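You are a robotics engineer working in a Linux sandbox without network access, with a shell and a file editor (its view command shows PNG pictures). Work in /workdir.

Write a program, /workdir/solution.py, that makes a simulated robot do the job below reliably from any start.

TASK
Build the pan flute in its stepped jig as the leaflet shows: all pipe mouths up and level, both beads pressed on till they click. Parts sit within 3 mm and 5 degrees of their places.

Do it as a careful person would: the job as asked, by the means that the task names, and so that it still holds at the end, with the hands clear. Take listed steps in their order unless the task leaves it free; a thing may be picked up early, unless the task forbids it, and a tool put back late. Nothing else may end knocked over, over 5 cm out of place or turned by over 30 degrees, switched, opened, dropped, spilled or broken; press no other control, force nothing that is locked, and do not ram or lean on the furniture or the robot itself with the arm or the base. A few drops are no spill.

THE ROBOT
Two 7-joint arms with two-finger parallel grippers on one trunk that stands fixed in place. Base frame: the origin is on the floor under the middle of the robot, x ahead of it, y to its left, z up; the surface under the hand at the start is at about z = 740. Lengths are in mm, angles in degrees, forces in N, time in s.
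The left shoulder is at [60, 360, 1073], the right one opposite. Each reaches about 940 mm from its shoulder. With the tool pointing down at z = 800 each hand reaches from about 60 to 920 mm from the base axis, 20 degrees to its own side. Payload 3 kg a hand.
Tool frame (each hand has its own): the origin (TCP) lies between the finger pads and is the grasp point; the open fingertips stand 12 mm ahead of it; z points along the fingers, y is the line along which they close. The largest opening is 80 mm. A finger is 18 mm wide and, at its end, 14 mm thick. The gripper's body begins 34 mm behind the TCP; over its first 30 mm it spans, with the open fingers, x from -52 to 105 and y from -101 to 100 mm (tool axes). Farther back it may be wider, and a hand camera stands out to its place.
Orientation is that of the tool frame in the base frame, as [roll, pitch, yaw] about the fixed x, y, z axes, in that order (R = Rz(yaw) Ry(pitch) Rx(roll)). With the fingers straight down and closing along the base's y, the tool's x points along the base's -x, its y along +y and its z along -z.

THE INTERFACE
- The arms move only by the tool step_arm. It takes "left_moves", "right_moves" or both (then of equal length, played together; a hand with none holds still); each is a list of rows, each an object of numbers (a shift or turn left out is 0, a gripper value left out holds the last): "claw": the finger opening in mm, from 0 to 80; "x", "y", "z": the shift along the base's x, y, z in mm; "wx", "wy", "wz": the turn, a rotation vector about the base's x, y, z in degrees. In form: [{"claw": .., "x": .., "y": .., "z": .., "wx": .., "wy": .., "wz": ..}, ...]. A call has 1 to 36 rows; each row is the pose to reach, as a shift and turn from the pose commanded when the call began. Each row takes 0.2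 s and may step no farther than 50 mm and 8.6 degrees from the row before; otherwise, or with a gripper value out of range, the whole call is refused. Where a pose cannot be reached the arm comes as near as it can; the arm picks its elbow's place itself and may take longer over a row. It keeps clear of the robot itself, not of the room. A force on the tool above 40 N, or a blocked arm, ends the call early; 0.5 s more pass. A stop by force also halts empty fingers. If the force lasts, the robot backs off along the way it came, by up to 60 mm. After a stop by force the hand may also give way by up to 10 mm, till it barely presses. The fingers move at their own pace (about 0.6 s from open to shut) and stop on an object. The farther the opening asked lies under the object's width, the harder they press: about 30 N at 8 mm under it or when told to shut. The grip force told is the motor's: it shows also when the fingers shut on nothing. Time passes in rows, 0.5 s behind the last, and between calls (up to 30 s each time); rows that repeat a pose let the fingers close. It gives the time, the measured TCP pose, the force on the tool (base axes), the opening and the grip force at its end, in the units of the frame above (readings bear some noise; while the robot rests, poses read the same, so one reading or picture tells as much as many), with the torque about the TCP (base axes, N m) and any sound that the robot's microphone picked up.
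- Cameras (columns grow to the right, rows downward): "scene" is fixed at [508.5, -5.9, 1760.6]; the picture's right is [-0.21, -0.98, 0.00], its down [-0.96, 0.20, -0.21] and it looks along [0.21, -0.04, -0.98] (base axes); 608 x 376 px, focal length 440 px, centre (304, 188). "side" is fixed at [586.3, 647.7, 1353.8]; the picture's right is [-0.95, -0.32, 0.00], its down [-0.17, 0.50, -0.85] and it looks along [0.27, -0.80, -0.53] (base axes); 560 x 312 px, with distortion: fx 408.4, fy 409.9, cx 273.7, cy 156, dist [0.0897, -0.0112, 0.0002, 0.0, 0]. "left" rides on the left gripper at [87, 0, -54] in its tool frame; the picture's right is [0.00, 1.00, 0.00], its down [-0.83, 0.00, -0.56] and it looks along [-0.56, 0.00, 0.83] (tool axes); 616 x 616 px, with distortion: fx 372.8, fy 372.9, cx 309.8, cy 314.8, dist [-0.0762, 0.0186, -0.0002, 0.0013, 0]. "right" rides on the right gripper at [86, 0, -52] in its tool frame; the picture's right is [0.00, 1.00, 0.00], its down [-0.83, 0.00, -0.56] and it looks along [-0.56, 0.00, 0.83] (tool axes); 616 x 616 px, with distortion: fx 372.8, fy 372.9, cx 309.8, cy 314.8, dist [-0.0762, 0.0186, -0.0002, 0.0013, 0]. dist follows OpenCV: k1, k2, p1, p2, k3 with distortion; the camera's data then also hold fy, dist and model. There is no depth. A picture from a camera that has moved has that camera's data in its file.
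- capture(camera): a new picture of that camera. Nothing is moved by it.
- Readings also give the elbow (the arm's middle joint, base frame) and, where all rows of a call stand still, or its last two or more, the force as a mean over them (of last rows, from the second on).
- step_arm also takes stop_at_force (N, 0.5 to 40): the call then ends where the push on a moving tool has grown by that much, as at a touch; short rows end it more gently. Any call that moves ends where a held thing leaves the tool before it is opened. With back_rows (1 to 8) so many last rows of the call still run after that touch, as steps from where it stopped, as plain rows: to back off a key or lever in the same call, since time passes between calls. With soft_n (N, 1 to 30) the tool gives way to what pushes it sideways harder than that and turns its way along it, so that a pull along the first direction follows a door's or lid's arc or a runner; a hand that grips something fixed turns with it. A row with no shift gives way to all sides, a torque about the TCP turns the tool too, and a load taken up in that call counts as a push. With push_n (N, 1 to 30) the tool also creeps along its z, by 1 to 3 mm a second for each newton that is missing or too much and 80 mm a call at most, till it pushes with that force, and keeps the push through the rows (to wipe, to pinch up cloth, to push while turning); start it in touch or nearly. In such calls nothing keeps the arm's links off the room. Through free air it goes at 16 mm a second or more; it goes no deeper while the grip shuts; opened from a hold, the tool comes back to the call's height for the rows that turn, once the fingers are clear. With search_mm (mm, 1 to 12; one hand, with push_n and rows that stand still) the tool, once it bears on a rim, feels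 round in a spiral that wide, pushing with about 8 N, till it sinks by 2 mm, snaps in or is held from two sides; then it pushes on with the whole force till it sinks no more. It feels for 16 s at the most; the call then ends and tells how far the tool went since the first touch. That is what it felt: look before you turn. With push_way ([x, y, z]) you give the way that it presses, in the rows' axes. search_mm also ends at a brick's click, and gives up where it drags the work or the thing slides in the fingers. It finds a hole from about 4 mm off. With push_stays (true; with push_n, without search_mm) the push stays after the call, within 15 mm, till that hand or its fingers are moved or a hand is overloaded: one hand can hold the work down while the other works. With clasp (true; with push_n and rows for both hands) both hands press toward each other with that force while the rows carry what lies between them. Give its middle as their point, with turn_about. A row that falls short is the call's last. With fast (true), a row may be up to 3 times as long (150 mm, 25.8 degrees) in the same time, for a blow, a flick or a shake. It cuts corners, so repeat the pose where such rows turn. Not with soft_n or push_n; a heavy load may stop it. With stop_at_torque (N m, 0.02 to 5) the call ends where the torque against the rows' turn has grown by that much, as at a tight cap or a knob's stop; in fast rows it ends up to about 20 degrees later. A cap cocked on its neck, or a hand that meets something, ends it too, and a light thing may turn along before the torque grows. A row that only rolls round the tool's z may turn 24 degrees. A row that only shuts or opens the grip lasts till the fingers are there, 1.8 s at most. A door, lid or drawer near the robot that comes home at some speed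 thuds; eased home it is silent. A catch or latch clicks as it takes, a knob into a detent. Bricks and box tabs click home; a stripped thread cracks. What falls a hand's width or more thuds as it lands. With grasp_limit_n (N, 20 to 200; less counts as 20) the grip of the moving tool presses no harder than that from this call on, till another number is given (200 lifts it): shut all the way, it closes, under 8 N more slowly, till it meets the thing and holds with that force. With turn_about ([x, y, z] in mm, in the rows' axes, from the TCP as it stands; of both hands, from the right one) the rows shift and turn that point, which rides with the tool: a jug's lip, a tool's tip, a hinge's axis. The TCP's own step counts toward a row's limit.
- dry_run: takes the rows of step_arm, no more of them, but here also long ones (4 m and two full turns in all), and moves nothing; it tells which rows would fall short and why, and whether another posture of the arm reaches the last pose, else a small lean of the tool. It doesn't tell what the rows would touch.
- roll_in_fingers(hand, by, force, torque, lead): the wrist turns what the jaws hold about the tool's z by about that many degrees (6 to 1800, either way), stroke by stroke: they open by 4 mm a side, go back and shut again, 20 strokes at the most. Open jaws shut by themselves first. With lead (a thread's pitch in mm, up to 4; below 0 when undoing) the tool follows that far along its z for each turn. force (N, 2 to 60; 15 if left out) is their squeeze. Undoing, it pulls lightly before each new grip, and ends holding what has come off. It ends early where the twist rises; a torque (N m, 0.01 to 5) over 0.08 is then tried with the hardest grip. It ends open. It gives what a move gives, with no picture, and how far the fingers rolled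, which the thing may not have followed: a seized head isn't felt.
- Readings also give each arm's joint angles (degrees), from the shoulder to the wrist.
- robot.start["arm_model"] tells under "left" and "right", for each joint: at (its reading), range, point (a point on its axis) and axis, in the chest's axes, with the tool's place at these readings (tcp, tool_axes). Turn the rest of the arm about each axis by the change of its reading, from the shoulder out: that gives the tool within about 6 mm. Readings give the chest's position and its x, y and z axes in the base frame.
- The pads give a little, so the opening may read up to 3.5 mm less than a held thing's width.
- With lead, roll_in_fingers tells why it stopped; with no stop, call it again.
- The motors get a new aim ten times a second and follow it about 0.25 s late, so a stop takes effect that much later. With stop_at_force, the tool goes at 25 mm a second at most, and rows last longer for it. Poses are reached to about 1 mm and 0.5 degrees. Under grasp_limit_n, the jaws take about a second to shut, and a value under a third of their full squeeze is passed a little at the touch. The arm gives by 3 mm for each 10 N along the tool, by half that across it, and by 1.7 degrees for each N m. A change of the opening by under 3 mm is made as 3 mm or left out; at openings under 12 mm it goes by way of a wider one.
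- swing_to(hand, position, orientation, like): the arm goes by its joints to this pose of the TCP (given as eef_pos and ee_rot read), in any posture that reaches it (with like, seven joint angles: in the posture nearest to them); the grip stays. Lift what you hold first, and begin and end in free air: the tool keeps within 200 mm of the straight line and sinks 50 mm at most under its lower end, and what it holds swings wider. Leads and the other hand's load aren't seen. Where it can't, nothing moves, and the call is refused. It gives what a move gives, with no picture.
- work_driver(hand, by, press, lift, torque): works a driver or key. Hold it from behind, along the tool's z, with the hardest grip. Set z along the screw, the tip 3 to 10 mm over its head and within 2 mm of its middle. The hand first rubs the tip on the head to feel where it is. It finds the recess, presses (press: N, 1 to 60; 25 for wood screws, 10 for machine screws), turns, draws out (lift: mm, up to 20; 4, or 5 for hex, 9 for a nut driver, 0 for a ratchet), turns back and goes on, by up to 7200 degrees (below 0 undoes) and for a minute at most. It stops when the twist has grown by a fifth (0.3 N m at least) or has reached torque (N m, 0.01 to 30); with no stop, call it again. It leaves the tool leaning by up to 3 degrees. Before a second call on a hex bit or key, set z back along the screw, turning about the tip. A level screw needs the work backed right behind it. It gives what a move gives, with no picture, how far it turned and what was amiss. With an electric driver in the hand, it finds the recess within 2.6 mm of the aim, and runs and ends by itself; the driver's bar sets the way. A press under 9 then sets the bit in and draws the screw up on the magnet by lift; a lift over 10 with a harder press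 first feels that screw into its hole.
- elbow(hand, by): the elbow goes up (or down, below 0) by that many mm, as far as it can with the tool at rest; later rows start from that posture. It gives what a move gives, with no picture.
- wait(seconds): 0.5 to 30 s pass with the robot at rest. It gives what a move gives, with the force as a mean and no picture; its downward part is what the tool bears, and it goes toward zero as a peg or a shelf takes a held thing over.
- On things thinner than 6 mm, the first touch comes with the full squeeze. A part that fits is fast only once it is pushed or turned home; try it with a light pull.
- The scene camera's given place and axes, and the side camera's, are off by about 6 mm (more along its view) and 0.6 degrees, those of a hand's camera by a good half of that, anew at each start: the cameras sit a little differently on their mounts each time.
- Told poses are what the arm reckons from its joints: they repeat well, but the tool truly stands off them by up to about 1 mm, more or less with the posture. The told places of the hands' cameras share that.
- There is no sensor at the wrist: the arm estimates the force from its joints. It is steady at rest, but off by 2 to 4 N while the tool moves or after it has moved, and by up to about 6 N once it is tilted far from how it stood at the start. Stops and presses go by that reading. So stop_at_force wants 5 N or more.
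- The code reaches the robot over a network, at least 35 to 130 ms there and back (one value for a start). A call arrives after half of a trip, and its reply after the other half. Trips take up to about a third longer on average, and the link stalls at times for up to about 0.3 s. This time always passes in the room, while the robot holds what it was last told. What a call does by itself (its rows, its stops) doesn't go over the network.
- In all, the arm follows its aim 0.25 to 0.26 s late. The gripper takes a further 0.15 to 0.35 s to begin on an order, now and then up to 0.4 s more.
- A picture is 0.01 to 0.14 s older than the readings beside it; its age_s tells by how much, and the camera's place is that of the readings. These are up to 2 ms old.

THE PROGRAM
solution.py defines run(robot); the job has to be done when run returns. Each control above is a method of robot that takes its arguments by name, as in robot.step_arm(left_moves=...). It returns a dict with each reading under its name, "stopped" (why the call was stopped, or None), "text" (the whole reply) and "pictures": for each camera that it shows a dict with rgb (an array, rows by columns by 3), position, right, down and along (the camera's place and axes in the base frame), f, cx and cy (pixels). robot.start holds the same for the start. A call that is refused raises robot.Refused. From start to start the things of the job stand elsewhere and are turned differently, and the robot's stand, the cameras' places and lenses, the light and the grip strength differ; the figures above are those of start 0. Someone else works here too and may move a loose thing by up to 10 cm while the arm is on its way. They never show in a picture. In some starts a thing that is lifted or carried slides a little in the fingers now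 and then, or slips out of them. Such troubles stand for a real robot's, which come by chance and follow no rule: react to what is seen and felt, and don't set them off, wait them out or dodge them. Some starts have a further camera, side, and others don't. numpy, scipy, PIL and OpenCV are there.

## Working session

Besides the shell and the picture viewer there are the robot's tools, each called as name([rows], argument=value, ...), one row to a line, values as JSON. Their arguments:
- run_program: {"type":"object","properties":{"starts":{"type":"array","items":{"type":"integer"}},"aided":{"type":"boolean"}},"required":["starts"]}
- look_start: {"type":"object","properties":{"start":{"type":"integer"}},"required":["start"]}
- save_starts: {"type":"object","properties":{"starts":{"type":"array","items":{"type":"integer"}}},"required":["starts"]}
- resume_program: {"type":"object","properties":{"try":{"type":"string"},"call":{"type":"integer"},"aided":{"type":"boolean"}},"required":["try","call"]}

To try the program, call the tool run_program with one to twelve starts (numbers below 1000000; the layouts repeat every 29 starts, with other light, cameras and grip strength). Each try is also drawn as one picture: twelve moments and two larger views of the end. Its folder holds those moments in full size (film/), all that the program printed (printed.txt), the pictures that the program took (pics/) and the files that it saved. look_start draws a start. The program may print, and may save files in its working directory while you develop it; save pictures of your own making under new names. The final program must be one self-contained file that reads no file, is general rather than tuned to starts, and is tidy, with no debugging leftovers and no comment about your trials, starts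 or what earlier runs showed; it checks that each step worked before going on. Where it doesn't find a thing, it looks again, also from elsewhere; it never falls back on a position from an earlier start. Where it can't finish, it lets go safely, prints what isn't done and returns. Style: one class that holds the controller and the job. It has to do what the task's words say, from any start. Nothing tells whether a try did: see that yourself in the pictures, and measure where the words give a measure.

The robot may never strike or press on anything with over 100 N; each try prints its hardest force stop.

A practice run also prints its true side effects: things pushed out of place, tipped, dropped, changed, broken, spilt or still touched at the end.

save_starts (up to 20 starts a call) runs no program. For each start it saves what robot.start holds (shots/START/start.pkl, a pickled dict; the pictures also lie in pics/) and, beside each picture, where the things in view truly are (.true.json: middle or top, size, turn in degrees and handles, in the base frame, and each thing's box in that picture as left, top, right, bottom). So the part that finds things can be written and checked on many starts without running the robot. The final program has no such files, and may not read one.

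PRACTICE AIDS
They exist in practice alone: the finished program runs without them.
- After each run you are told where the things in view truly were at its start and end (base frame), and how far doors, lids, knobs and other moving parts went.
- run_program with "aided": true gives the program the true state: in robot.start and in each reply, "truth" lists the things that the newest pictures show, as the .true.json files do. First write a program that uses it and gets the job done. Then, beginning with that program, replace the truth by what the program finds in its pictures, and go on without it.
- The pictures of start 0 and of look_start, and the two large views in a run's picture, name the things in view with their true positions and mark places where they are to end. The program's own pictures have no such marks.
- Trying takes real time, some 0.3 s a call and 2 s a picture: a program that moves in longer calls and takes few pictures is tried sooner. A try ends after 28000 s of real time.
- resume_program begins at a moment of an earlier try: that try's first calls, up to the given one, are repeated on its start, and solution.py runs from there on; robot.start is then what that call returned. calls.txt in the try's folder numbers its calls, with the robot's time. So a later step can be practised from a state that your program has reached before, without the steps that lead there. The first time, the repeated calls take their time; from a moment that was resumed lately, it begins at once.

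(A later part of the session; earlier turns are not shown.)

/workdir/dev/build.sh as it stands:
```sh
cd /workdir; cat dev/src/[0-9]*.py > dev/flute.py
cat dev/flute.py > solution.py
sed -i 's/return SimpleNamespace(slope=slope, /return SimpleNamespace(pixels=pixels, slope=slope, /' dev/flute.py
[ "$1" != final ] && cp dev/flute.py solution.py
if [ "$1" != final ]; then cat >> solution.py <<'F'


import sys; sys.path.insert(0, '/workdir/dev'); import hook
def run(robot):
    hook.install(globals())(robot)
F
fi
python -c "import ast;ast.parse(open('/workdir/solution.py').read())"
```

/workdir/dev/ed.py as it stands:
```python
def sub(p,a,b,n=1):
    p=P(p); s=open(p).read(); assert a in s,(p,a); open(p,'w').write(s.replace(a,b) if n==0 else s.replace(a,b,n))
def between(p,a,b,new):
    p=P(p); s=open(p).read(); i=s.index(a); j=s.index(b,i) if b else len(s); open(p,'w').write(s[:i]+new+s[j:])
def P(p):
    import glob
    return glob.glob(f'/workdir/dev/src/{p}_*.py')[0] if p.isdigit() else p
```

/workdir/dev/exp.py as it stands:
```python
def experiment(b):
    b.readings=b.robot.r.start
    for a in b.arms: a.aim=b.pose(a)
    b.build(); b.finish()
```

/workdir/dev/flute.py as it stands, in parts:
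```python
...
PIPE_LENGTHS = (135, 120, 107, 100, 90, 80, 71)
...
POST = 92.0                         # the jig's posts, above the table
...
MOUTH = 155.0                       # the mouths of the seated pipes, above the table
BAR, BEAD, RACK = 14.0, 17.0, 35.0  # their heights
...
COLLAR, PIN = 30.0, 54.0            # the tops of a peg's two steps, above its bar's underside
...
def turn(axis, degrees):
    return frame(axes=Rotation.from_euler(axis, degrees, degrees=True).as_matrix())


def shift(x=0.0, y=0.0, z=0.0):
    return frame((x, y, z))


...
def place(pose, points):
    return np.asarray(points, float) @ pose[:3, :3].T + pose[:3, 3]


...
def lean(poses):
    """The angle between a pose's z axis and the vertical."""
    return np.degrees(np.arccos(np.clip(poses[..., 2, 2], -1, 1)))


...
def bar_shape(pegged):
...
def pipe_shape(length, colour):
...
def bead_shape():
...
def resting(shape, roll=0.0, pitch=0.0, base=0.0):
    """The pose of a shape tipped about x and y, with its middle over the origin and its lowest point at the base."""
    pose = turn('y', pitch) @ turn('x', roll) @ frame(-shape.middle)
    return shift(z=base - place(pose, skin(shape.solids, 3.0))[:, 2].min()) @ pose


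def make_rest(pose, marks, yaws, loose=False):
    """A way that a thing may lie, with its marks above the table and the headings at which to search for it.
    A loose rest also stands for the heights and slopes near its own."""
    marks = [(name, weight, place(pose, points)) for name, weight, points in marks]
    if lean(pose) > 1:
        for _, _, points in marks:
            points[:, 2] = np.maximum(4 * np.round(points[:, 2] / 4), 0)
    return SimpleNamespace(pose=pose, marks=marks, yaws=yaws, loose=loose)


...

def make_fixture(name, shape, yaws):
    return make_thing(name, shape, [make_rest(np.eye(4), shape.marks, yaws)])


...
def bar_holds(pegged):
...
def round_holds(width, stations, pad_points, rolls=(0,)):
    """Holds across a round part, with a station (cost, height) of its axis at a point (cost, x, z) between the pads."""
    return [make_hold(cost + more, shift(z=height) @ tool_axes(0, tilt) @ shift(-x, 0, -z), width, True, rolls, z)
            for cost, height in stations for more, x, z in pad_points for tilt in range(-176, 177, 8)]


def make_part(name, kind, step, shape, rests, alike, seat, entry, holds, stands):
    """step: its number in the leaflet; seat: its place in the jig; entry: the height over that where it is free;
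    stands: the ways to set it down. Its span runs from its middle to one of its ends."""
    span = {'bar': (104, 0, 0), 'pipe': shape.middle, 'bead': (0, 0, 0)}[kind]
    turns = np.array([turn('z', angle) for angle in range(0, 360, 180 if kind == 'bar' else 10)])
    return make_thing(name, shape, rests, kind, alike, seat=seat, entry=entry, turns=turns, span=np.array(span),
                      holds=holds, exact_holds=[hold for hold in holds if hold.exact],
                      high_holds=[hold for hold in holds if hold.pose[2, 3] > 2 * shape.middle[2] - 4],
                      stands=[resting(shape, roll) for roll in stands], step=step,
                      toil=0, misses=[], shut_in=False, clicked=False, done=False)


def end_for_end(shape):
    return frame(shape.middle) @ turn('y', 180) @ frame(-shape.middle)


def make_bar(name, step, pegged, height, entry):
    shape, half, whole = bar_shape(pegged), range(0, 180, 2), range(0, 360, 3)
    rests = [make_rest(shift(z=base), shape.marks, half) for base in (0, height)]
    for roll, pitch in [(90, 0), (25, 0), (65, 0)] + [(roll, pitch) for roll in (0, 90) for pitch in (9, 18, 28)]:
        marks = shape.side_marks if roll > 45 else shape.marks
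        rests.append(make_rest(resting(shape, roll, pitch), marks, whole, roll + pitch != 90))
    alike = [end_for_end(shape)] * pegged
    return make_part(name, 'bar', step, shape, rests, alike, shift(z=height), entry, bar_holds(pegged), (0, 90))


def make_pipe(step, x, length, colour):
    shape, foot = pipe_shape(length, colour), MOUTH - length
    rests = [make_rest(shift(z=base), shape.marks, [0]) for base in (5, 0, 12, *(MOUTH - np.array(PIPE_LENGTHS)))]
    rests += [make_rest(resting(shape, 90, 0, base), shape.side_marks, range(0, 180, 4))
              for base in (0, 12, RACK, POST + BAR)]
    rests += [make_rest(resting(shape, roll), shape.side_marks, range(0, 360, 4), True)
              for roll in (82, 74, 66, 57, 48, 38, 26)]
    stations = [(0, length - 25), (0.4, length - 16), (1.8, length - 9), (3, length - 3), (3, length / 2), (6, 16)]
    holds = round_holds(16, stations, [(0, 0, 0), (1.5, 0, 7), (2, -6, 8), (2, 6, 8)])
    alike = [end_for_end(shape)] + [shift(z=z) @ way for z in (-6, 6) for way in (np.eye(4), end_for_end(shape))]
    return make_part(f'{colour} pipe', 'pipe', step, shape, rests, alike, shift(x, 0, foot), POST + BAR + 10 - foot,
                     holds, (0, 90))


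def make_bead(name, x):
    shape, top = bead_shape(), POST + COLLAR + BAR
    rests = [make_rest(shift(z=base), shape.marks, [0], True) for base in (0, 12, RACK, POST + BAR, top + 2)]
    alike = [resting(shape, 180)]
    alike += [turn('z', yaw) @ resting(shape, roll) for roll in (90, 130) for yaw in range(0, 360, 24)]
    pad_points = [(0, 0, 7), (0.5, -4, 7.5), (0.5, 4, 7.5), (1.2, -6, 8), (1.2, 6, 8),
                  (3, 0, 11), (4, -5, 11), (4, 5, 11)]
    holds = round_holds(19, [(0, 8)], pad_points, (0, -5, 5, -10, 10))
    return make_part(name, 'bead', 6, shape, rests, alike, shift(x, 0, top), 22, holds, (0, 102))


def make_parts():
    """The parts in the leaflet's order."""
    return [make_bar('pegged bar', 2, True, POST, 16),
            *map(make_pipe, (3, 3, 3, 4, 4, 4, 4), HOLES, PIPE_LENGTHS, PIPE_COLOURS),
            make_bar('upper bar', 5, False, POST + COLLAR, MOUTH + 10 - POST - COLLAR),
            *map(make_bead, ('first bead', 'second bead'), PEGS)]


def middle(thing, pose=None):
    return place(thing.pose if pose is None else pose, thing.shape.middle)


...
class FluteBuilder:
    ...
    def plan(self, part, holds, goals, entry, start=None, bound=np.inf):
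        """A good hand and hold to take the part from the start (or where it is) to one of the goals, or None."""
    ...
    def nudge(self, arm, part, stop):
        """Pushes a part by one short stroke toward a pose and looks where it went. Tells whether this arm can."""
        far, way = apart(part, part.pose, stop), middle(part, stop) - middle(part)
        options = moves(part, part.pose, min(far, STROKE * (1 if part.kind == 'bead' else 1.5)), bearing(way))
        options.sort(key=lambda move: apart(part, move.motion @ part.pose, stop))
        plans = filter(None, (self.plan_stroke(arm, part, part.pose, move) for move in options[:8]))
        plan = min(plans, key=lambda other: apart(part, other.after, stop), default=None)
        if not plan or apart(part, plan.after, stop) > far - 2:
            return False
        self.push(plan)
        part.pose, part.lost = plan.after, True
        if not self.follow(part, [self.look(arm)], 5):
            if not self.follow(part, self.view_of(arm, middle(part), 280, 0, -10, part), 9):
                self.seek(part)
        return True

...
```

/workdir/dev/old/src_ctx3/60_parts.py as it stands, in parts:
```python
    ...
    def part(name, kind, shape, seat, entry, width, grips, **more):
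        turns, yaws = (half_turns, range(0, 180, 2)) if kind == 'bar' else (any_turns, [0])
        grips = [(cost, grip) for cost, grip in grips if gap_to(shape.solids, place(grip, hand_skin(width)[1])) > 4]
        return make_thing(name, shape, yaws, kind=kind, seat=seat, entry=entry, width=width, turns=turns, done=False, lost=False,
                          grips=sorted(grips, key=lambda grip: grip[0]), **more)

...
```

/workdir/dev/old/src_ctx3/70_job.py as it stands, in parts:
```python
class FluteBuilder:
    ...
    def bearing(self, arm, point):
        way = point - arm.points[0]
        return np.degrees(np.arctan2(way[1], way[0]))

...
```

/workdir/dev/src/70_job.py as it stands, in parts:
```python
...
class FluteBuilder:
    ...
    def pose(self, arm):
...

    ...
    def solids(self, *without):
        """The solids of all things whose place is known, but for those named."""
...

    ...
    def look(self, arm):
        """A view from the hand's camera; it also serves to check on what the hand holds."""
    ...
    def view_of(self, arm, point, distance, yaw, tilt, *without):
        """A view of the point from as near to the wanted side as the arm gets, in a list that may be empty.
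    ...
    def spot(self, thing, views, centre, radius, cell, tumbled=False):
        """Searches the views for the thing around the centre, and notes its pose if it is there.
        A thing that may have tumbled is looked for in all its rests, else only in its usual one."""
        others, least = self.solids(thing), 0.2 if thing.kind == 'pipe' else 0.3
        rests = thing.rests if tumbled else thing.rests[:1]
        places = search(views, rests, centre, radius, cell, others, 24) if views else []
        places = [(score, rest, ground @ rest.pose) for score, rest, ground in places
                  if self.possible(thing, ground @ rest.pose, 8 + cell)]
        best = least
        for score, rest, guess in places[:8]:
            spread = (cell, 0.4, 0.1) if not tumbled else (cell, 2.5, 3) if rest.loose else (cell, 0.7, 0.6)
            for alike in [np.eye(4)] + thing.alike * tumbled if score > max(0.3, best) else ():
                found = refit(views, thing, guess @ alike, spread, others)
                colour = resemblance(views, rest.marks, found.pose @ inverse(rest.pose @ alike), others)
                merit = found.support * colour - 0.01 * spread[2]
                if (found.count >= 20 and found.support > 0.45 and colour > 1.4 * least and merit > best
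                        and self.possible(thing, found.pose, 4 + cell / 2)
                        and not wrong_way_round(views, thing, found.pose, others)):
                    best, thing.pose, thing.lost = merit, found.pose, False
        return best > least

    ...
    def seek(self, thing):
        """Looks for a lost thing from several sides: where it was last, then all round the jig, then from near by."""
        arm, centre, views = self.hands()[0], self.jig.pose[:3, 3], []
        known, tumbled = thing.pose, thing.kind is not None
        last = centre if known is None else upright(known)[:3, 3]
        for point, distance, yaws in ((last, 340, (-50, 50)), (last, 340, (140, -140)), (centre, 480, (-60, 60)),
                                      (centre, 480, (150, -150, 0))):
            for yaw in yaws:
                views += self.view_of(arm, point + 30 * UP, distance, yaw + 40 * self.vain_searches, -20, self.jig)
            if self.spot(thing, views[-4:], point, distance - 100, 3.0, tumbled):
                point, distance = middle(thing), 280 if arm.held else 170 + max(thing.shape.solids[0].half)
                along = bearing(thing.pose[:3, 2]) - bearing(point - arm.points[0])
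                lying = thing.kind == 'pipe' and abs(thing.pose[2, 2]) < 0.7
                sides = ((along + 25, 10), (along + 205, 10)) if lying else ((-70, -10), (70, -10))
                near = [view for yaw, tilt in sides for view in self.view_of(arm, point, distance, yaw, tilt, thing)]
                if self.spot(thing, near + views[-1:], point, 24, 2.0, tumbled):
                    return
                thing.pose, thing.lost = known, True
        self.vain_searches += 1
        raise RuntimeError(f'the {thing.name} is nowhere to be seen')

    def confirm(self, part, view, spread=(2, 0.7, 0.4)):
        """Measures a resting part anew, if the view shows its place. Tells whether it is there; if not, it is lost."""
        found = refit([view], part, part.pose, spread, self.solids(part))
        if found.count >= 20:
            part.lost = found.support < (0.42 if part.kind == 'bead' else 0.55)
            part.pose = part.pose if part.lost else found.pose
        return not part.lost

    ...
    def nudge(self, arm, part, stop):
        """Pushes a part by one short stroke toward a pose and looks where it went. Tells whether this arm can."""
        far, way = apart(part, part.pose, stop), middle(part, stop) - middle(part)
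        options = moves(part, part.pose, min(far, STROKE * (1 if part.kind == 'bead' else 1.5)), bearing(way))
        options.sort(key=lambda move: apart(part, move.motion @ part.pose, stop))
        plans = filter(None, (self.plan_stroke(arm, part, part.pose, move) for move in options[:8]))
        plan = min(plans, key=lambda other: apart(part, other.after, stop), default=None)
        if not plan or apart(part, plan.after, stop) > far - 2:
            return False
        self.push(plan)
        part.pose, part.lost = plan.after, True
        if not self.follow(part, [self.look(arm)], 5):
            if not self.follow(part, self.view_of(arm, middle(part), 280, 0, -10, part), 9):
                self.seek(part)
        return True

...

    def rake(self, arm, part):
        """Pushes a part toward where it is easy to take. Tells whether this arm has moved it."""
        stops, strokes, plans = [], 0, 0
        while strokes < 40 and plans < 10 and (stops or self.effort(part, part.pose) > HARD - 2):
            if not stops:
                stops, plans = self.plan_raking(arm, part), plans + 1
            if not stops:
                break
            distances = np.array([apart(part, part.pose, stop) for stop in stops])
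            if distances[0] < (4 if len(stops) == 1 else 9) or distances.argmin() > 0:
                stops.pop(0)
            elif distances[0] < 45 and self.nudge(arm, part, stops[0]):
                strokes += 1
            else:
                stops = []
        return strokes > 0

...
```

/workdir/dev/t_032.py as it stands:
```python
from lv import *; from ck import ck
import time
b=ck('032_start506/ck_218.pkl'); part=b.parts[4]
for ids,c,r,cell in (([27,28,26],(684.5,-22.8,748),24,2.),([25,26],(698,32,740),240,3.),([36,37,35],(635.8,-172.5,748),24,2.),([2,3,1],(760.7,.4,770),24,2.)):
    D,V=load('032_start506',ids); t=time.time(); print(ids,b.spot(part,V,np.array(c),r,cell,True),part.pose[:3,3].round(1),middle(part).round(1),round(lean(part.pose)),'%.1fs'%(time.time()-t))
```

```bash
cd /workdir; cat > dev/e7.py <<'E'
from ed import *
between('60','def make_rest(','def make_fixture',
'''def make_rest(pose, marks, yaws, alike=(), loose=False):
    """A way that a thing may lie, with its marks above the table and the headings at which to search for it.
    alike: poses, in the thing's own frame, that the marks cannot tell from this one.
    A loose rest also stands for the heights and slopes near its own."""
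    marks = [(name, weight, place(pose, points)) for name, weight, points in marks]
    if lean(pose) > 1:
        for _, _, points in marks:
            points[:, 2] = np.maximum(4 * np.round(points[:, 2] / 4), 0)
    return SimpleNamespace(pose=pose, marks=marks, yaws=yaws, alike=list(alike), loose=loose)


def make_thing(name, shape, rests, kind=None, **more):
    """The usual rest comes first."""
    return SimpleNamespace(name=name, shape=shape, rests=rests, kind=kind, pose=None, lost=True, **more)


''')
sub('60','def make_part(name, kind, step, shape, rests, alike, seat,','def make_part(name, kind, step, shape, rests, seat,')
sub('60','make_thing(name, shape, rests, kind, alike, seat','make_thing(name, shape, rests, kind, seat')
between('60','def make_bar(','def make_parts',
'''def make_bar(name, step, pegged, height, entry):
    shape, half, whole = bar_shape(pegged), range(0, 180, 2), range(0, 360, 3)
    alike = [end_for_end(shape)] * pegged
    rests = [make_rest(shift(z=base), shape.marks, half, alike) for base in (0, height)]
    for roll, pitch in [(90, 0), (25, 0), (65, 0)] + [(roll, pitch) for roll in (0, 90) for pitch in (9, 18, 28)]:
        marks = shape.side_marks if roll > 45 else shape.marks
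        rests.append(make_rest(resting(shape, roll, pitch), marks, whole, alike, roll + pitch != 90))
    return make_part(name, 'bar', step, shape, rests, shift(z=height), entry, bar_holds(pegged), (0, 90))


def make_pipe(step, x, length, colour):
    shape, foot = pipe_shape(length, colour), MOUTH - length
    flipped = [end_for_end(shape)]
    slid = flipped + [shift(z=z) @ way for z in (-6, 6) for way in [np.eye(4)] + flipped]
    rests = [make_rest(shift(z=base), shape.marks, [0], flipped)
             for base in (5, 0, 12, *(MOUTH - np.array(PIPE_LENGTHS)))]
    rests += [make_rest(resting(shape, 90, 0, base), shape.side_marks, range(0, 180, 4), slid)
              for base in (0, 12, RACK, POST + BAR)]
    rests += [make_rest(resting(shape, roll), shape.side_marks, range(0, 360, 4), flipped, True)
              for roll in (82, 74, 66, 57, 48, 38, 26)]
    stations = [(0, length - 25), (0.4, length - 16), (1.8, length - 9), (3, length - 3), (3, length / 2), (6, 16)]
    holds = round_holds(16, stations, [(0, 0, 0), (1.5, 0, 7), (2, -6, 8), (2, 6, 8)])
    return make_part(f'{colour} pipe', 'pipe', step, shape, rests, shift(x, 0, foot), POST + BAR + 10 - foot,
                     holds, (0, 90))


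def make_bead(name, x):
    shape, top = bead_shape(), POST + COLLAR + BAR
    alike = [resting(shape, 180)]
    alike += [turn('z', yaw) @ resting(shape, roll) for roll in (90, 130) for yaw in range(0, 360, 24)]
    rests = [make_rest(shift(z=base), shape.marks, [0], alike, True) for base in (0, 12, RACK, POST + BAR, top + 2)]
    pad_points = [(0, 0, 7), (0.5, -4, 7.5), (0.5, 4, 7.5), (1.2, -6, 8), (1.2, 6, 8),
                  (3, 0, 11), (4, -5, 11), (4, 5, 11)]
    holds = round_holds(19, [(0, 8)], pad_points, (0, -5, 5, -10, 10))
    return make_part(name, 'bead', 6, shape, rests, shift(x, 0, top), 22, holds, (0, 102))


''')
sub('70','thing.alike * tumbled','rest.alike * tumbled')
between('70','            if self.spot(thing, views[-4:]','        self.vain_searches += 1',
'''            if self.spot(thing, views[-4:], point, distance - 100, 3.0, tumbled):
                if self.examine(arm, thing, views[-1]):
                    return
                thing.pose, thing.lost = known, True
''')
sub('70','''    def confirm(self, part''','''    def examine(self, arm, thing, view):
        """Adds near views from two sides to the given one. Tells whether they show the thing near its noted pose."""
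        point, distance = middle(thing), 280 if arm.held else 170 + max(thing.shape.solids[0].half)
        along = bearing(thing.pose[:3, 2]) - bearing(point - arm.points[0])
        lying = thing.kind == 'pipe' and abs(thing.pose[2, 2]) < 0.7
        sides = ((along + 25, 10), (along + 205, 10)) if lying else ((-70, -10), (70, -10))
        near = [seen for yaw, tilt in sides for seen in self.view_of(arm, point, distance, yaw, tilt, thing)]
        return self.spot(thing, near + [view], point, 24, 2.0, thing.kind is not None)

    def confirm(self, part''')
between('70','        if not self.follow(part, [self.look(arm)], 5)','    def rake(self',
'''        if not self.follow(arm, part):
            self.seek(part)
        return True

    def follow(self, arm, part):
        """Measures a part that has been pushed. Tells whether it was found near where it should be."""
        view = self.look(arm)
        if part.kind != 'bead':
            return self.examine(arm, part, view)
        return self.confirm(part, view, (5, 0.4, 0.1)) or any(
            self.confirm(part, other, (9, 0.4, 0.1)) for other in self.view_of(arm, middle(part), 280, 0, -10, part))

''')
E
cd dev; python e7.py; cd ..; sh dev/build.sh; python dev/t_032.py; grep -n "def seek" -A32 dev/src/70_job.py
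```

```text
[27, 28, 26] True [672.5 -72.1 747.9] [684.3 -23.5 748.2] 90 2.2s
[25, 26] True [696.4  25.7 748.5] [684.5 -22.8 748.3] 90 5.2s
[36, 37, 35] True [ 635.9 -222.7  747.6] [ 635.7 -172.7  747.8] 90 2.1s
[2, 3, 1] True [751.2 -42.5 745.9] [760.8   0.2 770.1] 61 2.3s
245:    def seek(self, thing):
246-        """Looks for a lost thing from several sides: where it was last, then all round the jig, then from near by."""
247-        arm, centre, views = self.hands()[0], self.jig.pose[:3, 3], []
248-        known, tumbled = thing.pose, thing.kind is not None
249-        last = centre if known is None else upright(known)[:3, 3]
250-        for point, distance, yaws in ((last, 340, (-50, 50)), (last, 340, (140, -140)), (centre, 480, (-60, 60)),
251-                                      (centre, 480, (150, -150, 0))):
252-            for yaw in yaws:
253-                views += self.view_of(arm, point + 30 * UP, distance, yaw + 40 * self.vain_searches, -20, self.jig)
254-            if self.spot(thing, views[-4:], point, distance - 100, 3.0, tumbled):
255-                if self.examine(arm, thing, views[-1]):
256-                    return
257-                thing.pose, thing.lost = known, True
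258-        self.vain_searches += 1
259-        raise RuntimeError(f'the {thing.name} is nowhere to be seen')
260-
261-    def examine(self, arm, thing, view):
262-        """Adds near views from two sides to the given one. Tells whether they show the thing near its noted pose."""
263-        point, distance = middle(thing), 280 if arm.held else 170 + max(thing.shape.solids[0].half)
264-        along = bearing(thing.pose[:3, 2]) - bearing(point - arm.points[0])
265-        lying = thing.kind == 'pipe' and abs(thing.pose[2, 2]) < 0.7
266-        sides = ((along + 25, 10), (along + 205, 10)) if lying else ((-70, -10), (70, -10))
267-        near = [seen for yaw, tilt in sides for seen in self.view_of(arm, point, distance, yaw, tilt, thing)]
268-        return self.spot(thing, near + [view], point, 24, 2.0, thing.kind is not None)
269-
270-    def confirm(self, part, view, spread=(2, 0.7, 0.4)):
271-        """Measures a resting part anew, if the view shows its place. Tells whether it is there; if not, it is lost."""
272-        found = refit([view], part, part.pose, spread, self.solids(part))
273-        if found.count >= 20:
274-            part.lost = found.support < (0.42 if part.kind == 'bead' else 0.55)
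275-            part.pose = part.pose if part.lost else found.pose
276-        return not part.lost
277-
```

```bash
cd /workdir; cat > dev/e8.py <<'E'
from ed import *
sub('70','''        part.pose, part.lost = plan.after, True
        if not self.follow(arm, part):
            self.seek(part)
''','''        part.pose = plan.after
        if not self.follow(arm, part):
            part.lost = True
            self.seek(part)
''')
sub('70','''            return self.examine(arm, part, view)
        return self.confirm''','''            return self.examine(arm, part, view)
        part.lost = True
        return self.confirm''')
E
cd dev; python e8.py; cd ..; sh dev/build.sh; head -3 runs/032_start506/calls.txt; sed -n 90,106p runs/032_start506/calls.txt | cut -c1-120; cat dev/resume.txt; head -5 runs/032_start506/log.txt; ls runs/031_start506; sed -n 88,100p runs/031_start506/calls.txt | cut -c1-120
```

```text
1 3.7 s step_arm
2 6.5 s step_arm
3 6.6 s capture
90 166.1 s step_arm
91 166.2 s capture
92 174.6 s step_arm
93 181.1 s step_arm
94 181.2 s capture
95 182.7 s step_arm
96 182.7 s capture
97 183.7 s step_arm
98 187.8 s step_arm
99 187.9 s capture
100 189.7 s step_arm
101 191.3 s step_arm
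102 191.3 s capture
103 199.0 s step_arm
104 199.1 s capture
105 199.8 s step_arm
106 202.4 s step_arm
031_start506/ck_094.pkl
[    1] build
[    1] seek green pipe
[    1] view_of right [709.1  92.5 770. ] 340 -50 -20 jig
[    1] travel right [ 645.9  109.4 1012.2] 80
[    2]   play r n=8 claw=80  t=217.7 at [ 645.9  109.2 1012.1] err [ 0.  -0.2 -0.1 -0.2 -0.   0. ] F [-0.8, -2.9, 0.1] gap 80.1 0.0 q [27 50 19 52 -6 85 56]  
calls.txt
ck_013.pkl
ck_021.pkl
ck_031.pkl
ck_039.pkl
ck_049.pkl
ck_057.pkl
ck_067.pkl
ck_075.pkl
ck_086.pkl
ck_094.pkl
ck_102.pkl
ck_110.pkl
ck_120.pkl
ck_128.pkl
ck_138.pkl
ck_146.pkl
ck_156.pkl
ck_164.pkl
ck_174.pkl
ck_182.pkl
ck_192.pkl
ck_200.pkl
ck_211.pkl
ck_219.pkl
ck_231.pkl
film
film.png
log.txt
pics
printed.txt
solution.py
views.pkl
88 158.5 s capture
89 159.5 s step_arm
90 162.0 s step_arm
91 162.1 s capture
92 163.7 s step_arm
93 165.1 s step_arm
94 166.7 s step_arm
95 170.6 s step_arm
96 170.7 s capture
97 174.4 s step_arm
98 174.5 s capture
99 182.7 s step_arm
100 182.8 s capture
```

```bash
cd /workdir; awk '$2>205 && $2<222' runs/032_start506/calls.txt; echo; awk '$2>205 && $2<222' runs/030_start506/calls.txt
```

```text
109 205.6 s step_arm
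110 205.7 s capture
111 210.4 s step_arm
112 214.7 s step_arm
113 217.7 s step_arm
114 217.8 s capture
115 221.5 s step_arm
116 221.6 s capture

109 205.6 s step_arm
110 205.7 s capture
111 210.4 s step_arm
112 214.7 s step_arm
113 214.8 s capture
114 218.9 s step_arm
115 219.0 s capture
```

resume_program(try="030_start506", call=112)

```text
start 506: the program ran to its end; ended at 562 s after 197 calls; force stops 0; side effects: none; picture: runs/033_start506/film.png
truly, at the start (base frame, mm): pegged flute bar middle [685.0, -228.0, 767.0], turned 127.0 degrees; upper flute bar middle [746.0, -364.0, 747.0], turned 0.0 degrees; flute pipe middle [835.0, 48.0, 812.0], turned -90.0 degrees; flute pipe middle [685.0, 48.0, 805.0], turned -90.0 degrees; flute pipe middle [810.0, 92.0, 798.0], turned -90.0 degrees; flute pipe middle [710.0, 92.0, 795.0], turned -90.0 degrees; flute pipe middle [785.0, 48.0, 790.0], turned -90.0 degrees; flute pipe middle [735.0, 48.0, 785.0], turned -90.0 degrees; flute pipe middle [760.0, 92.0, 780.0], turned -90.0 degrees; locking bead middle [634.0, -20.0, 749.0], turned 98.0 degrees; locking bead middle [604.0, -372.0, 749.0], turned 107.0 degrees; teal gift box left front ear middle [663.0, 286.0, 741.0], turned to -0.0 degrees (shut 90.0, open 0.0); teal gift box left side middle [663.0, 383.0, 741.0], turned to -0.0 degrees (shut 90.0, open 0.0); teal gift box wall top middle [765.0, 257.0, 741.0], turned to -0.0 degrees (shut 90.0, open 0.0); teal gift box front wall middle [765.0, 286.0, 741.0], turned to -0.0 degrees (shut 90.0, open 0.0); teal gift box inner wall middle [765.0, 228.0, 741.0], turned to -0.0 degrees (shut 90.0, open 0.0)
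truly, at the end (base frame, mm): pegged flute bar middle [816.0, -135.0, 859.0], turned 90.0 degrees; upper flute bar middle [816.0, -134.0, 869.0], turned 90.0 degrees; flute pipe middle [815.0, -72.0, 828.0], turned -64.0 degrees; flute pipe middle [815.0, -93.0, 835.0], turned -59.0 degrees; flute pipe middle [815.0, -114.0, 842.0], turned -34.0 degrees; flute pipe middle [815.0, -135.0, 845.0], turned 84.0 degrees; flute pipe middle [815.0, -156.0, 850.0], turned -1.0 degrees; flute pipe middle [815.0, -177.0, 855.0], turned -79.0 degrees; flute pipe middle [815.0, -198.0, 859.0], turned -31.0 degrees; locking bead middle [816.0, -45.0, 885.0], turned 98.0 degrees; locking bead middle [816.0, -225.0, 885.0], turned 127.0 degrees
truly, parts that move: teal gift box left front ear turns from 90 (shut) to 0 (open) degrees: -0 at the start, -0 to -0 on the way, -0 at the end; teal gift box left side turns from 90 (shut) to 0 (open) degrees: -0 at the start, -0 to -0 on the way, -0 at the end; teal gift box wall top turns from 90 (shut) to 0 (open) degrees: -0 at the start, -0 to -0 on the way, -0 at the end; teal gift box front wall turns from 90 (shut) to 0 (open) degrees: -0 at the start, -0 to -0 on the way, -0 at the end; teal gift box inner wall turns from 90 (shut) to 0 (open) degrees: -0 at the start, -0 to -0 on the way, -0 at the end; teal gift box right front ear turns from 90 (shut) to 0 (open) degrees: -0 at the start, -0 to -0 on the way, -0 at the end
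seek t=215..235 green pipe
rake t=255..322 right green pipe
rake_with_pipe t=235..339 green pipe
seek t=339..362 green pipe
The pan flute is built.
real 411 clock 562.0 clicks 2 leaflets 2
```

```bash
cd /workdir; rm dev/exp.py; grep -E "nudge|lean|plan_raking|fit green" runs/033_start506/log.txt | cut -c1-150 | head -40; python - <<'E'
print([(s,s%29) for s in range(520,640) if s%29 in (3,12,19,22,25,9)])
E
```

```text
[   11]     fit green pipe [0, 1] sup 0.83 n 249 at [750.7 -42.  746.4] 169.3 d [ 0. -0.  0.  0. -0.  0.] 0.0s
[   11]     lean 61
[   23]     fit green pipe [2, 3, 1] sup 0.78 n 344 at [751.1 -42.3 745.7] 166.2 d [ 0. -0.  0. -0.  0. -0.] 0.0s
[   23]     lean 61
[   27] plan_raking right green pipe
[   27] plan_raking -> [] 0.2s
[   27] plan_raking left green pipe
[   28] plan_raking -> [] 0.2s
[   44] plan_raking right green pipe
[   46] plan_raking -> [[728.3 -38.5 747.1],[722.  -62.4 747.5],[715.8 -85.9 747.7],[ 709.8 -108.8  747.9],[ 704.  -130.9  748. ],[ 698.2 -152.7  748.
[   46] nudge right green pipe [728.3 -38.5 747.1]
[   74]     fit green pipe [8, 9, 7] sup 0.84 n 304 at [743.4  40.8 794. ] -7.4 d [-0. -0. -0.  0. -0. -0.] 0.0s
[   74]     lean 118
[   74] nudge -> True 28.6s
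[   74] nudge right green pipe [728.3 -38.5 747.1]
[   75] nudge -> False 0.4s
[   75] plan_raking right green pipe
[   77] plan_raking -> [[723.9  39.3 787.3],[702.1  39.7 787.3]] 1.5s
[   77] nudge right green pipe [723.9  39.3 787.3]
[  107]     fit green pipe [11, 12, 10] sup 0.87 n 312 at [718.7  36.7 790.4] -7.1 d [-0.  0. -0.  0.  0.  0.] 0.0s
[  107]     lean 116
[  107] nudge -> True 30.1s
[  107] nudge right green pipe [702.1  39.7 787.3]
[  139]     fit green pipe [14, 15, 13] sup 0.88 n 307 at [691.9  33.9 789.3] 2.7 d [-0.  0. -0.  0. -0.  0.] 0.0s
[  139]     lean 116
[  139] nudge -> True 32.3s
[  139] nudge right green pipe [702.1  39.7 787.3]
[  140] nudge -> False 0.6s
[  170]     fit green pipe [20, 21] sup 0.85 n 255 at [695.4 -56.3 746.2] -178.1 d [ 0. -0.  0.  0.  0.  0.] 0.0s
[  170]     lean 65
[  182]     fit green pipe [22, 23, 21] sup 0.82 n 350 at [695.4 -56.5 745.8] -178.5 d [ 0. -0.  0.  0.  0.  0.] 0.0s
[  182]     lean 65
[  193]     fit green pipe [24] sup 0.91 n 87 at [694.9 -56.6 745.1] -178.5 d [-0.5  -0.13 -0.6   0.15  0.01  0.  ] 0.0s
[  195]     fit green pipe [25] sup 0.85 n 100 at [695.3 -56.5 745.1] -178.4 d [ 0.24  0.07 -0.04  0.01 -0.01  0.14] 0.0s
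[  199]     fit green pipe [26] sup 0.90 n 82 at [695.5 -56.8 799.9] -177.9 d [ 0.12  0.49 -0.02  0.4   0.   -0.42] 0.0s
[  199]     fit green pipe [26] sup 0.91 n 82 at [695.5 -56.7 799.7] -177.7 d [ 0.32  0.49 -0.07  0.34 -0.24 -0.54] 0.0s
[  206]     fit green pipe [27] sup 0.93 n 82 at [ 846.5 -133.5  861.2] 160.3 d [ 0.05  0.64  0.03  0.46 -0.02 -0.49] 0.0s
[  206]     fit green pipe [27] sup 0.94 n 82 at [ 846.6 -133.4  861.2] 160.4 d [ 0.29  0.62 -0.03  0.36 -0.3  -0.62] 0.0s
[  209]     fit green pipe [28] sup 0.88 n 82 at [ 813.8 -134.2  859.4] 160.3 d [ 0.05  0.57  0.01  0.31  0.03 -0.36] 0.1s
[  209]     fit green pipe [28] sup 0.88 n 82 at [ 813.7 -134.3  859.5] 160.4 d [-0.18  0.57  0.07  0.24  0.31 -0.49] 0.0s
[(525, 3), (531, 9), (534, 12), (541, 19), (544, 22), (547, 25), (554, 3), (560, 9), (563, 12), (570, 19), (573, 22), (576, 25), (583, 3), (589, 9), (592, 12), (599, 19), (602, 22), (605, 25), (612, 3), (618, 9), (621, 12), (628, 19), (631, 22), (634, 25)]
```

```bash
cd /workdir; cat > dev/e9.py <<'E'
from ed import *
sub('70','''            self.seek(part)
        return True

    def follow''','''            self.seek(part)
        elif part.kind == 'pipe' and part.pose[:3, 2] @ plan.after[:3, 2] < 0:
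            part.pose = part.pose @ end_for_end(part.shape)
        return True

    def follow''')
E
cd dev; python e9.py; cd ..; sh dev/build.sh; ls dev/exp.py dev/faults.txt
```

```text
ls: cannot access 'dev/exp.py': No such file or directory
ls: cannot access 'dev/faults.txt': No such file or directory
```

run_program(starts=[525,531,534,541,544,547])

```text
start 525: the program ran to its end; ended at 660 s after 370 calls; force stops 0; side effects: none; picture: runs/034_start525/film.png
truly, at the start (base frame, mm): pegged flute bar middle [626.0, 35.0, 767.0], turned -36.0 degrees; upper flute bar middle [745.0, -251.0, 747.0], turned 161.0 degrees; flute pipe middle [785.0, 148.0, 812.0], turned -90.0 degrees; flute pipe middle [635.0, 148.0, 805.0], turned -90.0 degrees; flute pipe middle [760.0, 192.0, 798.0], turned -90.0 degrees; flute pipe middle [660.0, 192.0, 795.0], turned -90.0 degrees; flute pipe middle [735.0, 148.0, 790.0], turned -90.0 degrees; flute pipe middle [685.0, 148.0, 785.0], turned -90.0 degrees; flute pipe middle [710.0, 192.0, 780.0], turned -90.0 degrees; locking bead middle [816.0, 98.0, 749.0], turned -89.0 degrees; locking bead middle [837.0, -61.0, 749.0], turned 9.0 degrees; teal gift box left front ear middle [613.0, 386.0, 741.0], turned to -0.0 degrees (shut 90.0, open 0.0); teal gift box inner wall middle [715.0, 329.0, 741.0], turned to -0.0 degrees (shut 90.0, open 0.0); teal gift box wall top middle [715.0, 357.0, 741.0], turned to -0.0 degrees (shut 90.0, open 0.0); teal gift box front wall middle [715.0, 386.0, 741.0], turned to -0.0 degrees (shut 90.0, open 0.0); teal gift box left side middle [613.0, 483.0, 741.0], turned to -0.0 degrees (shut 90.0, open 0.0)
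truly, at the end (base frame, mm): pegged flute bar middle [766.0, -35.0, 859.0], turned 90.0 degrees; upper flute bar middle [766.0, -34.0, 869.0], turned -90.0 degrees; flute pipe middle [765.0, 29.0, 828.0], turned -98.0 degrees; flute pipe middle [765.0, 7.0, 835.0], turned -120.0 degrees; flute pipe middle [765.0, -14.0, 842.0], turned -120.0 degrees; flute pipe middle [766.0, -34.0, 845.0], turned -140.0 degrees; flute pipe middle [765.0, -56.0, 850.0], turned -130.0 degrees; flute pipe middle [765.0, -77.0, 855.0], turned -30.0 degrees; flute pipe middle [766.0, -97.0, 860.0], turned -31.0 degrees; locking bead middle [766.0, 55.0, 885.0], turned -41.0 degrees; locking bead middle [766.0, -125.0, 885.0], turned -8.0 degrees
truly, parts that move: teal gift box left front ear turns from 90 (shut) to 0 (open) degrees: -0 at the start, -0 to -0 on the way, -0 at the end; teal gift box inner wall turns from 90 (shut) to 0 (open) degrees: -0 at the start, -0 to -0 on the way, -0 at the end; teal gift box wall top turns from 90 (shut) to 0 (open) degrees: -0 at the start, -0 to -0 on the way, -0 at the end; teal gift box front wall turns from 90 (shut) to 0 (open) degrees: -0 at the start, -0 to -0 on the way, -0 at the end; teal gift box left side turns from 90 (shut) to 0 (open) degrees: -0 at the start, -0 to -0 on the way, -0 at the end; teal gift box right front ear turns from 90 (shut) to 0 (open) degrees: -0 at the start, -0 to -0 on the way, -0 at the end
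rake t=95..221 left first bead
rake t=221..319 left second bead
rake t=468..518 right first bead
The pan flute is built.
real 858 clock 660.2 clicks 2 leaflets 2

start 531: the program ran to its end; ended at 404 s after 233 calls; force stops 0; side effects: none; picture: runs/034_start531/film.png
truly, at the start (base frame, mm): pegged flute bar middle [716.0, -251.0, 767.0], turned -177.0 degrees; upper flute bar middle [769.0, -332.0, 747.0], turned 10.0 degrees; flute pipe middle [785.0, 98.0, 812.0], turned -90.0 degrees; flute pipe middle [635.0, 98.0, 805.0], turned -90.0 degrees; flute pipe middle [760.0, 142.0, 798.0], turned -90.0 degrees; flute pipe middle [660.0, 142.0, 795.0], turned -90.0 degrees; flute pipe middle [735.0, 98.0, 790.0], turned -90.0 degrees; flute pipe middle [685.0, 98.0, 785.0], turned -90.0 degrees; flute pipe middle [710.0, 142.0, 780.0], turned -90.0 degrees; locking bead middle [652.0, -18.0, 749.0], turned 108.0 degrees; locking bead middle [655.0, -64.0, 749.0], turned 93.0 degrees; teal gift box left front ear middle [613.0, 336.0, 741.0], turned to -0.0 degrees (shut 90.0, open 0.0); teal gift box inner wall middle [715.0, 278.0, 741.0], turned to -0.0 degrees (shut 90.0, open 0.0); teal gift box wall top middle [715.0, 307.0, 741.0], turned to -0.0 degrees (shut 90.0, open 0.0); teal gift box front wall middle [715.0, 336.0, 741.0], turned to -0.0 degrees (shut 90.0, open 0.0); teal gift box left side middle [613.0, 433.0, 741.0], turned to -0.0 degrees (shut 90.0, open 0.0)
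truly, at the end (base frame, mm): pegged flute bar middle [766.0, -85.0, 859.0], turned 90.0 degrees; upper flute bar middle [766.0, -85.0, 869.0], turned 90.0 degrees; flute pipe middle [765.0, -22.0, 828.0], turned -63.0 degrees; flute pipe middle [765.0, -43.0, 835.0], turned -100.0 degrees; flute pipe middle [765.0, -64.0, 842.0], turned -20.0 degrees; flute pipe middle [765.0, -85.0, 845.0], turned -108.0 degrees; flute pipe middle [765.0, -106.0, 850.0], turned 0.0 degrees; flute pipe middle [766.0, -127.0, 855.0], turned -89.0 degrees; flute pipe middle [766.0, -148.0, 860.0], turned -51.0 degrees; locking bead middle [766.0, 5.0, 885.0], turned 128.0 degrees; locking bead middle [766.0, -175.0, 885.0], turned 127.0 degrees
truly, parts that move: teal gift box left front ear turns from 90 (shut) to 0 (open) degrees: -0 at the start, -0 to -0 on the way, -0 at the end; teal gift box inner wall turns from 90 (shut) to 0 (open) degrees: -0 at the start, -0 to -0 on the way, -0 at the end; teal gift box wall top turns from 90 (shut) to 0 (open) degrees: -0 at the start, -0 to -0 on the way, -0 at the end; teal gift box front wall turns from 90 (shut) to 0 (open) degrees: -0 at the start, -0 to -0 on the way, -0 at the end; teal gift box left side turns from 90 (shut) to 0 (open) degrees: -0 at the start, -0 to -0 on the way, -0 at the end; teal gift box right front ear turns from 90 (shut) to 0 (open) degrees: -0 at the start, -0 to -0 on the way, -0 at the end
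TROUBLE t=178 n=94 green pipe : the green pipe slipped out of the fingers
seek t=180..203 green pipe
The pan flute is built.
real 476 clock 404.3 clicks 2 leaflets 2

start 534: the program ran to its end; ended at 905 s after 504 calls; force stops 0; side effects: none; picture: runs/034_start534/film.png
truly, at the start (base frame, mm): pegged flute bar middle [701.0, -223.0, 767.0], turned 8.0 degrees; upper flute bar middle [751.0, -301.0, 747.0], turned 0.0 degrees; flute pipe middle [835.0, 148.0, 812.0], turned -90.0 degrees; flute pipe middle [685.0, 148.0, 805.0], turned -90.0 degrees; flute pipe middle [810.0, 192.0, 798.0], turned -90.0 degrees; flute pipe middle [710.0, 192.0, 795.0], turned -90.0 degrees; flute pipe middle [785.0, 148.0, 790.0], turned -90.0 degrees; flute pipe middle [735.0, 148.0, 785.0], turned -90.0 degrees; flute pipe middle [760.0, 192.0, 780.0], turned -90.0 degrees; locking bead middle [890.0, 74.0, 749.0], turned -28.0 degrees; locking bead middle [728.0, 21.0, 749.0], turned 154.0 degrees; teal gift box left front ear middle [663.0, 386.0, 741.0], turned to -0.0 degrees (shut 90.0, open 0.0)
truly, at the end (base frame, mm): pegged flute bar middle [815.0, -35.0, 859.0], turned 90.0 degrees; upper flute bar middle [815.0, -35.0, 869.0], turned 90.0 degrees; flute pipe middle [814.0, 28.0, 828.0], turned -91.0 degrees; flute pipe middle [815.0, 8.0, 835.0], turned -140.0 degrees; flute pipe middle [815.0, -14.0, 841.0], turned -130.0 degrees; flute pipe middle [815.0, -35.0, 845.0], turned -64.0 degrees; flute pipe middle [815.0, -56.0, 850.0], turned -133.0 degrees; flute pipe middle [816.0, -77.0, 855.0], turned -34.0 degrees; flute pipe middle [815.0, -98.0, 859.0], turned -30.0 degrees; locking bead middle [747.0, 117.0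, 749.0], turned -30.0 degrees; locking bead middle [815.0, -125.0, 885.0], turned -165.0 degrees
truly, parts that move: teal gift box left front ear turns from 90 (shut) to 0 (open) degrees: -0 at the start, -0 to -0 on the way, -0 at the end; teal gift box inner wall turns from 90 (shut) to 0 (open) degrees: -0 at the start, -0 to -0 on the way, -0 at the end; teal gift box wall top turns from 90 (shut) to 0 (open) degrees: -0 at the start, -0 to -0 on the way, -0 at the end; teal gift box front wall turns from 90 (shut) to 0 (open) degrees: -0 at the start, -0 to -0 on the way, -0 at the end; teal gift box right front ear turns from 90 (shut) to 0 (open) degrees: -0 at the start, -0 to -0 on the way, -0 at the end
rake t=94..218 left second bead
rake_with_pipe t=482..516 second bead
seek t=516..534 second bead
TROUBLE t=534 n=313 second bead : no hand can take the second bead from where it lies
rake_with_pipe t=537..568 second bead
seek t=568..586 second bead
TROUBLE t=586 n=340 second bead : no hand can take the second bead from where it lies
rake_with_pipe t=589..620 second bead
seek t=620..638 second bead
TROUBLE t=638 n=367 second bead : no hand can take the second bead from where it lies
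rake_with_pipe t=641..672 second bead
seek t=672..690 second bead
TROUBLE t=690 n=394 second bead : no hand can take the second bead from where it lies
rake_with_pipe t=692..723 second bead
seek t=723..741 second bead
TROUBLE t=741 n=421 second bead : no hand can take the second bead from where it lies
rake_with_pipe t=744..776 second bead
seek t=776..794 second bead
TROUBLE t=794 n=448 second bead : no hand can take the second bead from where it lies
rake_with_pipe t=797..828 second bead
seek t=828..846 second bead
TROUBLE t=846 n=475 second bead : no hand can take the second bead from where it lies
rake_with_pipe t=849..880 second bead
seek t=880..898 second bead
TROUBLE t=898 n=502 second bead : no hand can take the second bead from where it lies
Not in place: second bead (no hand can take the second bead from where it lies).
real 1064 clock 904.8 clicks 1 leaflets 2

start 541: the program ran to its end; ended at 491 s after 308 calls; force stops 0; side effects: none; picture: runs/034_start541/film.png
truly, at the start (base frame, mm): pegged flute bar middle [715.0, -279.0, 767.0], turned 4.0 degrees; upper flute bar middle [714.0, -346.0, 747.0], turned -175.0 degrees; flute pipe middle [785.0, 98.0, 812.0], turned -90.0 degrees; flute pipe middle [635.0, 98.0, 805.0], turned -90.0 degrees; flute pipe middle [760.0, 142.0, 798.0], turned -90.0 degrees; flute pipe middle [660.0, 142.0, 795.0], turned -90.0 degrees; flute pipe middle [735.0, 98.0, 790.0], turned -90.0 degrees; flute pipe middle [685.0, 98.0, 785.0], turned -90.0 degrees; flute pipe middle [710.0, 142.0, 780.0], turned -90.0 degrees; locking bead middle [831.0, -67.0, 749.0], turned -100.0 degrees; locking bead middle [570.0, -95.0, 749.0], turned 168.0 degrees; teal gift box left front ear middle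 [613.0, 336.0, 741.0], turned to -0.0 degrees (shut 90.0, open 0.0); teal gift box inner wall middle [715.0, 278.0, 741.0], turned to -0.0 degrees (shut 90.0, open 0.0); teal gift box wall top middle [715.0, 307.0, 741.0], turned to -0.0 degrees (shut 90.0, open 0.0); teal gift box front wall middle [715.0, 336.0, 741.0], turned to -0.0 degrees (shut 90.0, open 0.0); teal gift box left side middle [613.0, 433.0, 741.0], turned to -0.0 degrees (shut 90.0, open 0.0)
truly, at the end (base frame, mm): pegged flute bar middle [765.0, -85.0, 859.0], turned -90.0 degrees; upper flute bar middle [766.0, -84.0, 869.0], turned -90.0 degrees; flute pipe middle [765.0, -22.0, 828.0], turned -69.0 degrees; flute pipe middle [765.0, -43.0, 835.0], turned -100.0 degrees; flute pipe middle [765.0, -64.0, 842.0], turned -20.0 degrees; flute pipe middle [766.0, -85.0, 845.0], turned -100.0 degrees; flute pipe middle [765.0, -106.0, 850.0], turned -1.0 degrees; flute pipe middle [765.0, -127.0, 855.0], turned -89.0 degrees; flute pipe middle [766.0, -148.0, 860.0], turned -51.0 degrees; locking bead middle [765.0, -175.0, 885.0], turned -152.0 degrees; locking bead middle [766.0, 5.0, 885.0], turned 172.0 degrees
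truly, parts that move: teal gift box left front ear turns from 90 (shut) to 0 (open) degrees: -0 at the start, -0 to -0 on the way, -0 at the end; teal gift box inner wall turns from 90 (shut) to 0 (open) degrees: -0 at the start, -0 to -0 on the way, -0 at the end; teal gift box wall top turns from 90 (shut) to 0 (open) degrees: -0 at the start, -0 to -0 on the way, -0 at the end; teal gift box front wall turns from 90 (shut) to 0 (open) degrees: -0 at the start, -0 to -0 on the way, -0 at the end; teal gift box left side turns from 90 (shut) to 0 (open) degrees: -0 at the start, -0 to -0 on the way, -0 at the end; teal gift box right front ear turns from 90 (shut) to 0 (open) degrees: -0 at the start, -0 to -0 on the way, -0 at the end
rake t=78..221 right first bead
The pan flute is built.
real 644 clock 491.0 clicks 2 leaflets 2

start 544: the program ran to its end; ended at 492 s after 307 calls; force stops 0; side effects: none; picture: runs/034_start544/film.png
truly, at the start (base frame, mm): pegged flute bar middle [575.0, 115.0, 767.0], turned 166.0 degrees; upper flute bar middle [331.0, -53.0, 747.0], turned -74.0 degrees; flute pipe middle [748.0, -35.0, 812.0], turned 180.0 degrees; flute pipe middle [748.0, 115.0, 805.0], turned 180.0 degrees; flute pipe middle [792.0, -10.0, 798.0], turned 180.0 degrees; flute pipe middle [792.0, 90.0, 795.0], turned 180.0 degrees; flute pipe middle [748.0, 15.0, 790.0], turned 180.0 degrees; flute pipe middle [748.0, 65.0, 785.0], turned 180.0 degrees; flute pipe middle [792.0, 40.0, 780.0], turned 180.0 degrees; locking bead middle [865.0, -14.0, 749.0], turned 14.0 degrees; locking bead middle [614.0, -121.0, 749.0], turned 94.0 degrees; leaflet middle [626.0, -255.0, 873.0], turned -177.0 degrees
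truly, at the end (base frame, mm): pegged flute bar middle [565.0, -15.0, 859.0], turned 0.0 degrees; upper flute bar middle [565.0, -15.0, 869.0], turned 0.0 degrees; flute pipe middle [629.0, -15.0, 827.0], turned 150.0 degrees; flute pipe middle [607.0, -15.0, 835.0], turned 141.0 degrees; flute pipe middle [587.0, -15.0, 842.0], turned 149.0 degrees; flute pipe middle [565.0, -15.0, 845.0], turned -120.0 degrees; flute pipe middle [545.0, -15.0, 850.0], turned -80.0 degrees; flute pipe middle [523.0, -15.0, 855.0], turned -111.0 degrees; flute pipe middle [502.0, -15.0, 859.0], turned -142.0 degrees; locking bead middle [655.0, -15.0, 885.0], turned 97.0 degrees; locking bead middle [475.0, -15.0, 885.0], turned 39.0 degrees
truly, parts that move: teal gift box inner wall turns from 90 (shut) to 0 (open) degrees: -0 at the start, -0 to -0 on the way, -0 at the end; teal gift box right front ear turns from 90 (shut) to 0 (open) degrees: -0 at the start, -0 to -0 on the way, -0 at the end; teal gift box wall top turns from 90 (shut) to 0 (open) degrees: -0 at the start, -0 to -0 on the way, -0 at the end; teal gift box front wall turns from 90 (shut) to 0 (open) degrees: -0 at the start, -0 to -0 on the way, -0 at the end; teal gift box left front ear turns from 90 (shut) to 0 (open) degrees: -0 at the start, -0 to -0 on the way, -0 at the end
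move_aside t=25..65 first bead
rake t=106..189 right second bead
press t=477..488 second bead
The pan flute is built.
real 617 clock 491.9 clicks 2 leaflets 2

start 547: the program ran to its end; ended at 391 s after 253 calls; force stops 0; side effects: none; picture: runs/034_start547/film.png
truly, at the start (base frame, mm): pegged flute bar middle [386.0, 46.0, 767.0], turned -112.0 degrees; upper flute bar middle [276.0, 35.0, 747.0], turned -106.0 degrees; flute pipe middle [698.0, -85.0, 812.0], turned -180.0 degrees; flute pipe middle [698.0, 65.0, 805.0], turned 180.0 degrees; flute pipe middle [742.0, -60.0, 798.0], turned 180.0 degrees; flute pipe middle [742.0, 40.0, 795.0], turned 180.0 degrees; flute pipe middle [698.0, -35.0, 790.0], turned 180.0 degrees; flute pipe middle [698.0, 15.0, 785.0], turned 180.0 degrees; flute pipe middle [742.0, -10.0, 780.0], turned 180.0 degrees; locking bead middle [566.0, 76.0, 749.0], turned 41.0 degrees; locking bead middle [412.0, -130.0, 749.0], turned -92.0 degrees; leaflet middle [597.0, -315.0, 873.0], turned 176.0 degrees; teal gift box inner wall middle [879.0, -15.0, 741.0], turned to -0.0 degrees (shut 90.0, open 0.0); teal gift box left front ear middle [936.0, 87.0, 741.0], turned to -0.0 degrees (shut 90.0, open 0.0); teal gift box wall top middle [907.0, -15.0, 741.0], turned to -0.0 degrees (shut 90.0, open 0.0)
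truly, at the end (base frame, mm): pegged flute bar middle [516.0, -66.0, 859.0], turned 180.0 degrees; upper flute bar middle [516.0, -65.0, 869.0], turned 180.0 degrees; flute pipe middle [578.0, -65.0, 828.0], turned 150.0 degrees; flute pipe middle [558.0, -65.0, 835.0], turned 112.0 degrees; flute pipe middle [536.0, -65.0, 841.0], turned 120.0 degrees; flute pipe middle [515.0, -65.0, 845.0], turned 110.0 degrees; flute pipe middle [495.0, -65.0, 850.0], turned 120.0 degrees; flute pipe middle [474.0, -65.0, 855.0], turned 111.0 degrees; flute pipe middle [453.0, -65.0, 859.0], turned 120.0 degrees; locking bead middle [606.0, -66.0, 885.0], turned 83.0 degrees; locking bead middle [426.0, -66.0, 885.0], turned -149.0 degrees
truly, parts that move: teal gift box inner wall turns from 90 (shut) to 0 (open) degrees: -0 at the start, -0 to -0 on the way, -0 at the end; teal gift box left front ear turns from 90 (shut) to 0 (open) degrees: -0 at the start, -0 to -0 on the way, -0 at the end; teal gift box wall top turns from 90 (shut) to 0 (open) degrees: -0 at the start, -0 to -0 on the way, -0 at the end; teal gift box right front ear turns from 90 (shut) to 0 (open) degrees: -0 at the start, -0 to -0 on the way, -0 at the end; teal gift box front wall turns from 90 (shut) to 0 (open) degrees: -0 at the start, -0 to -0 on the way, -0 at the end
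rake t=70..113 right first bead
The pan flute is built.
real 474 clock 391.0 clicks 2 leaflets 2
```

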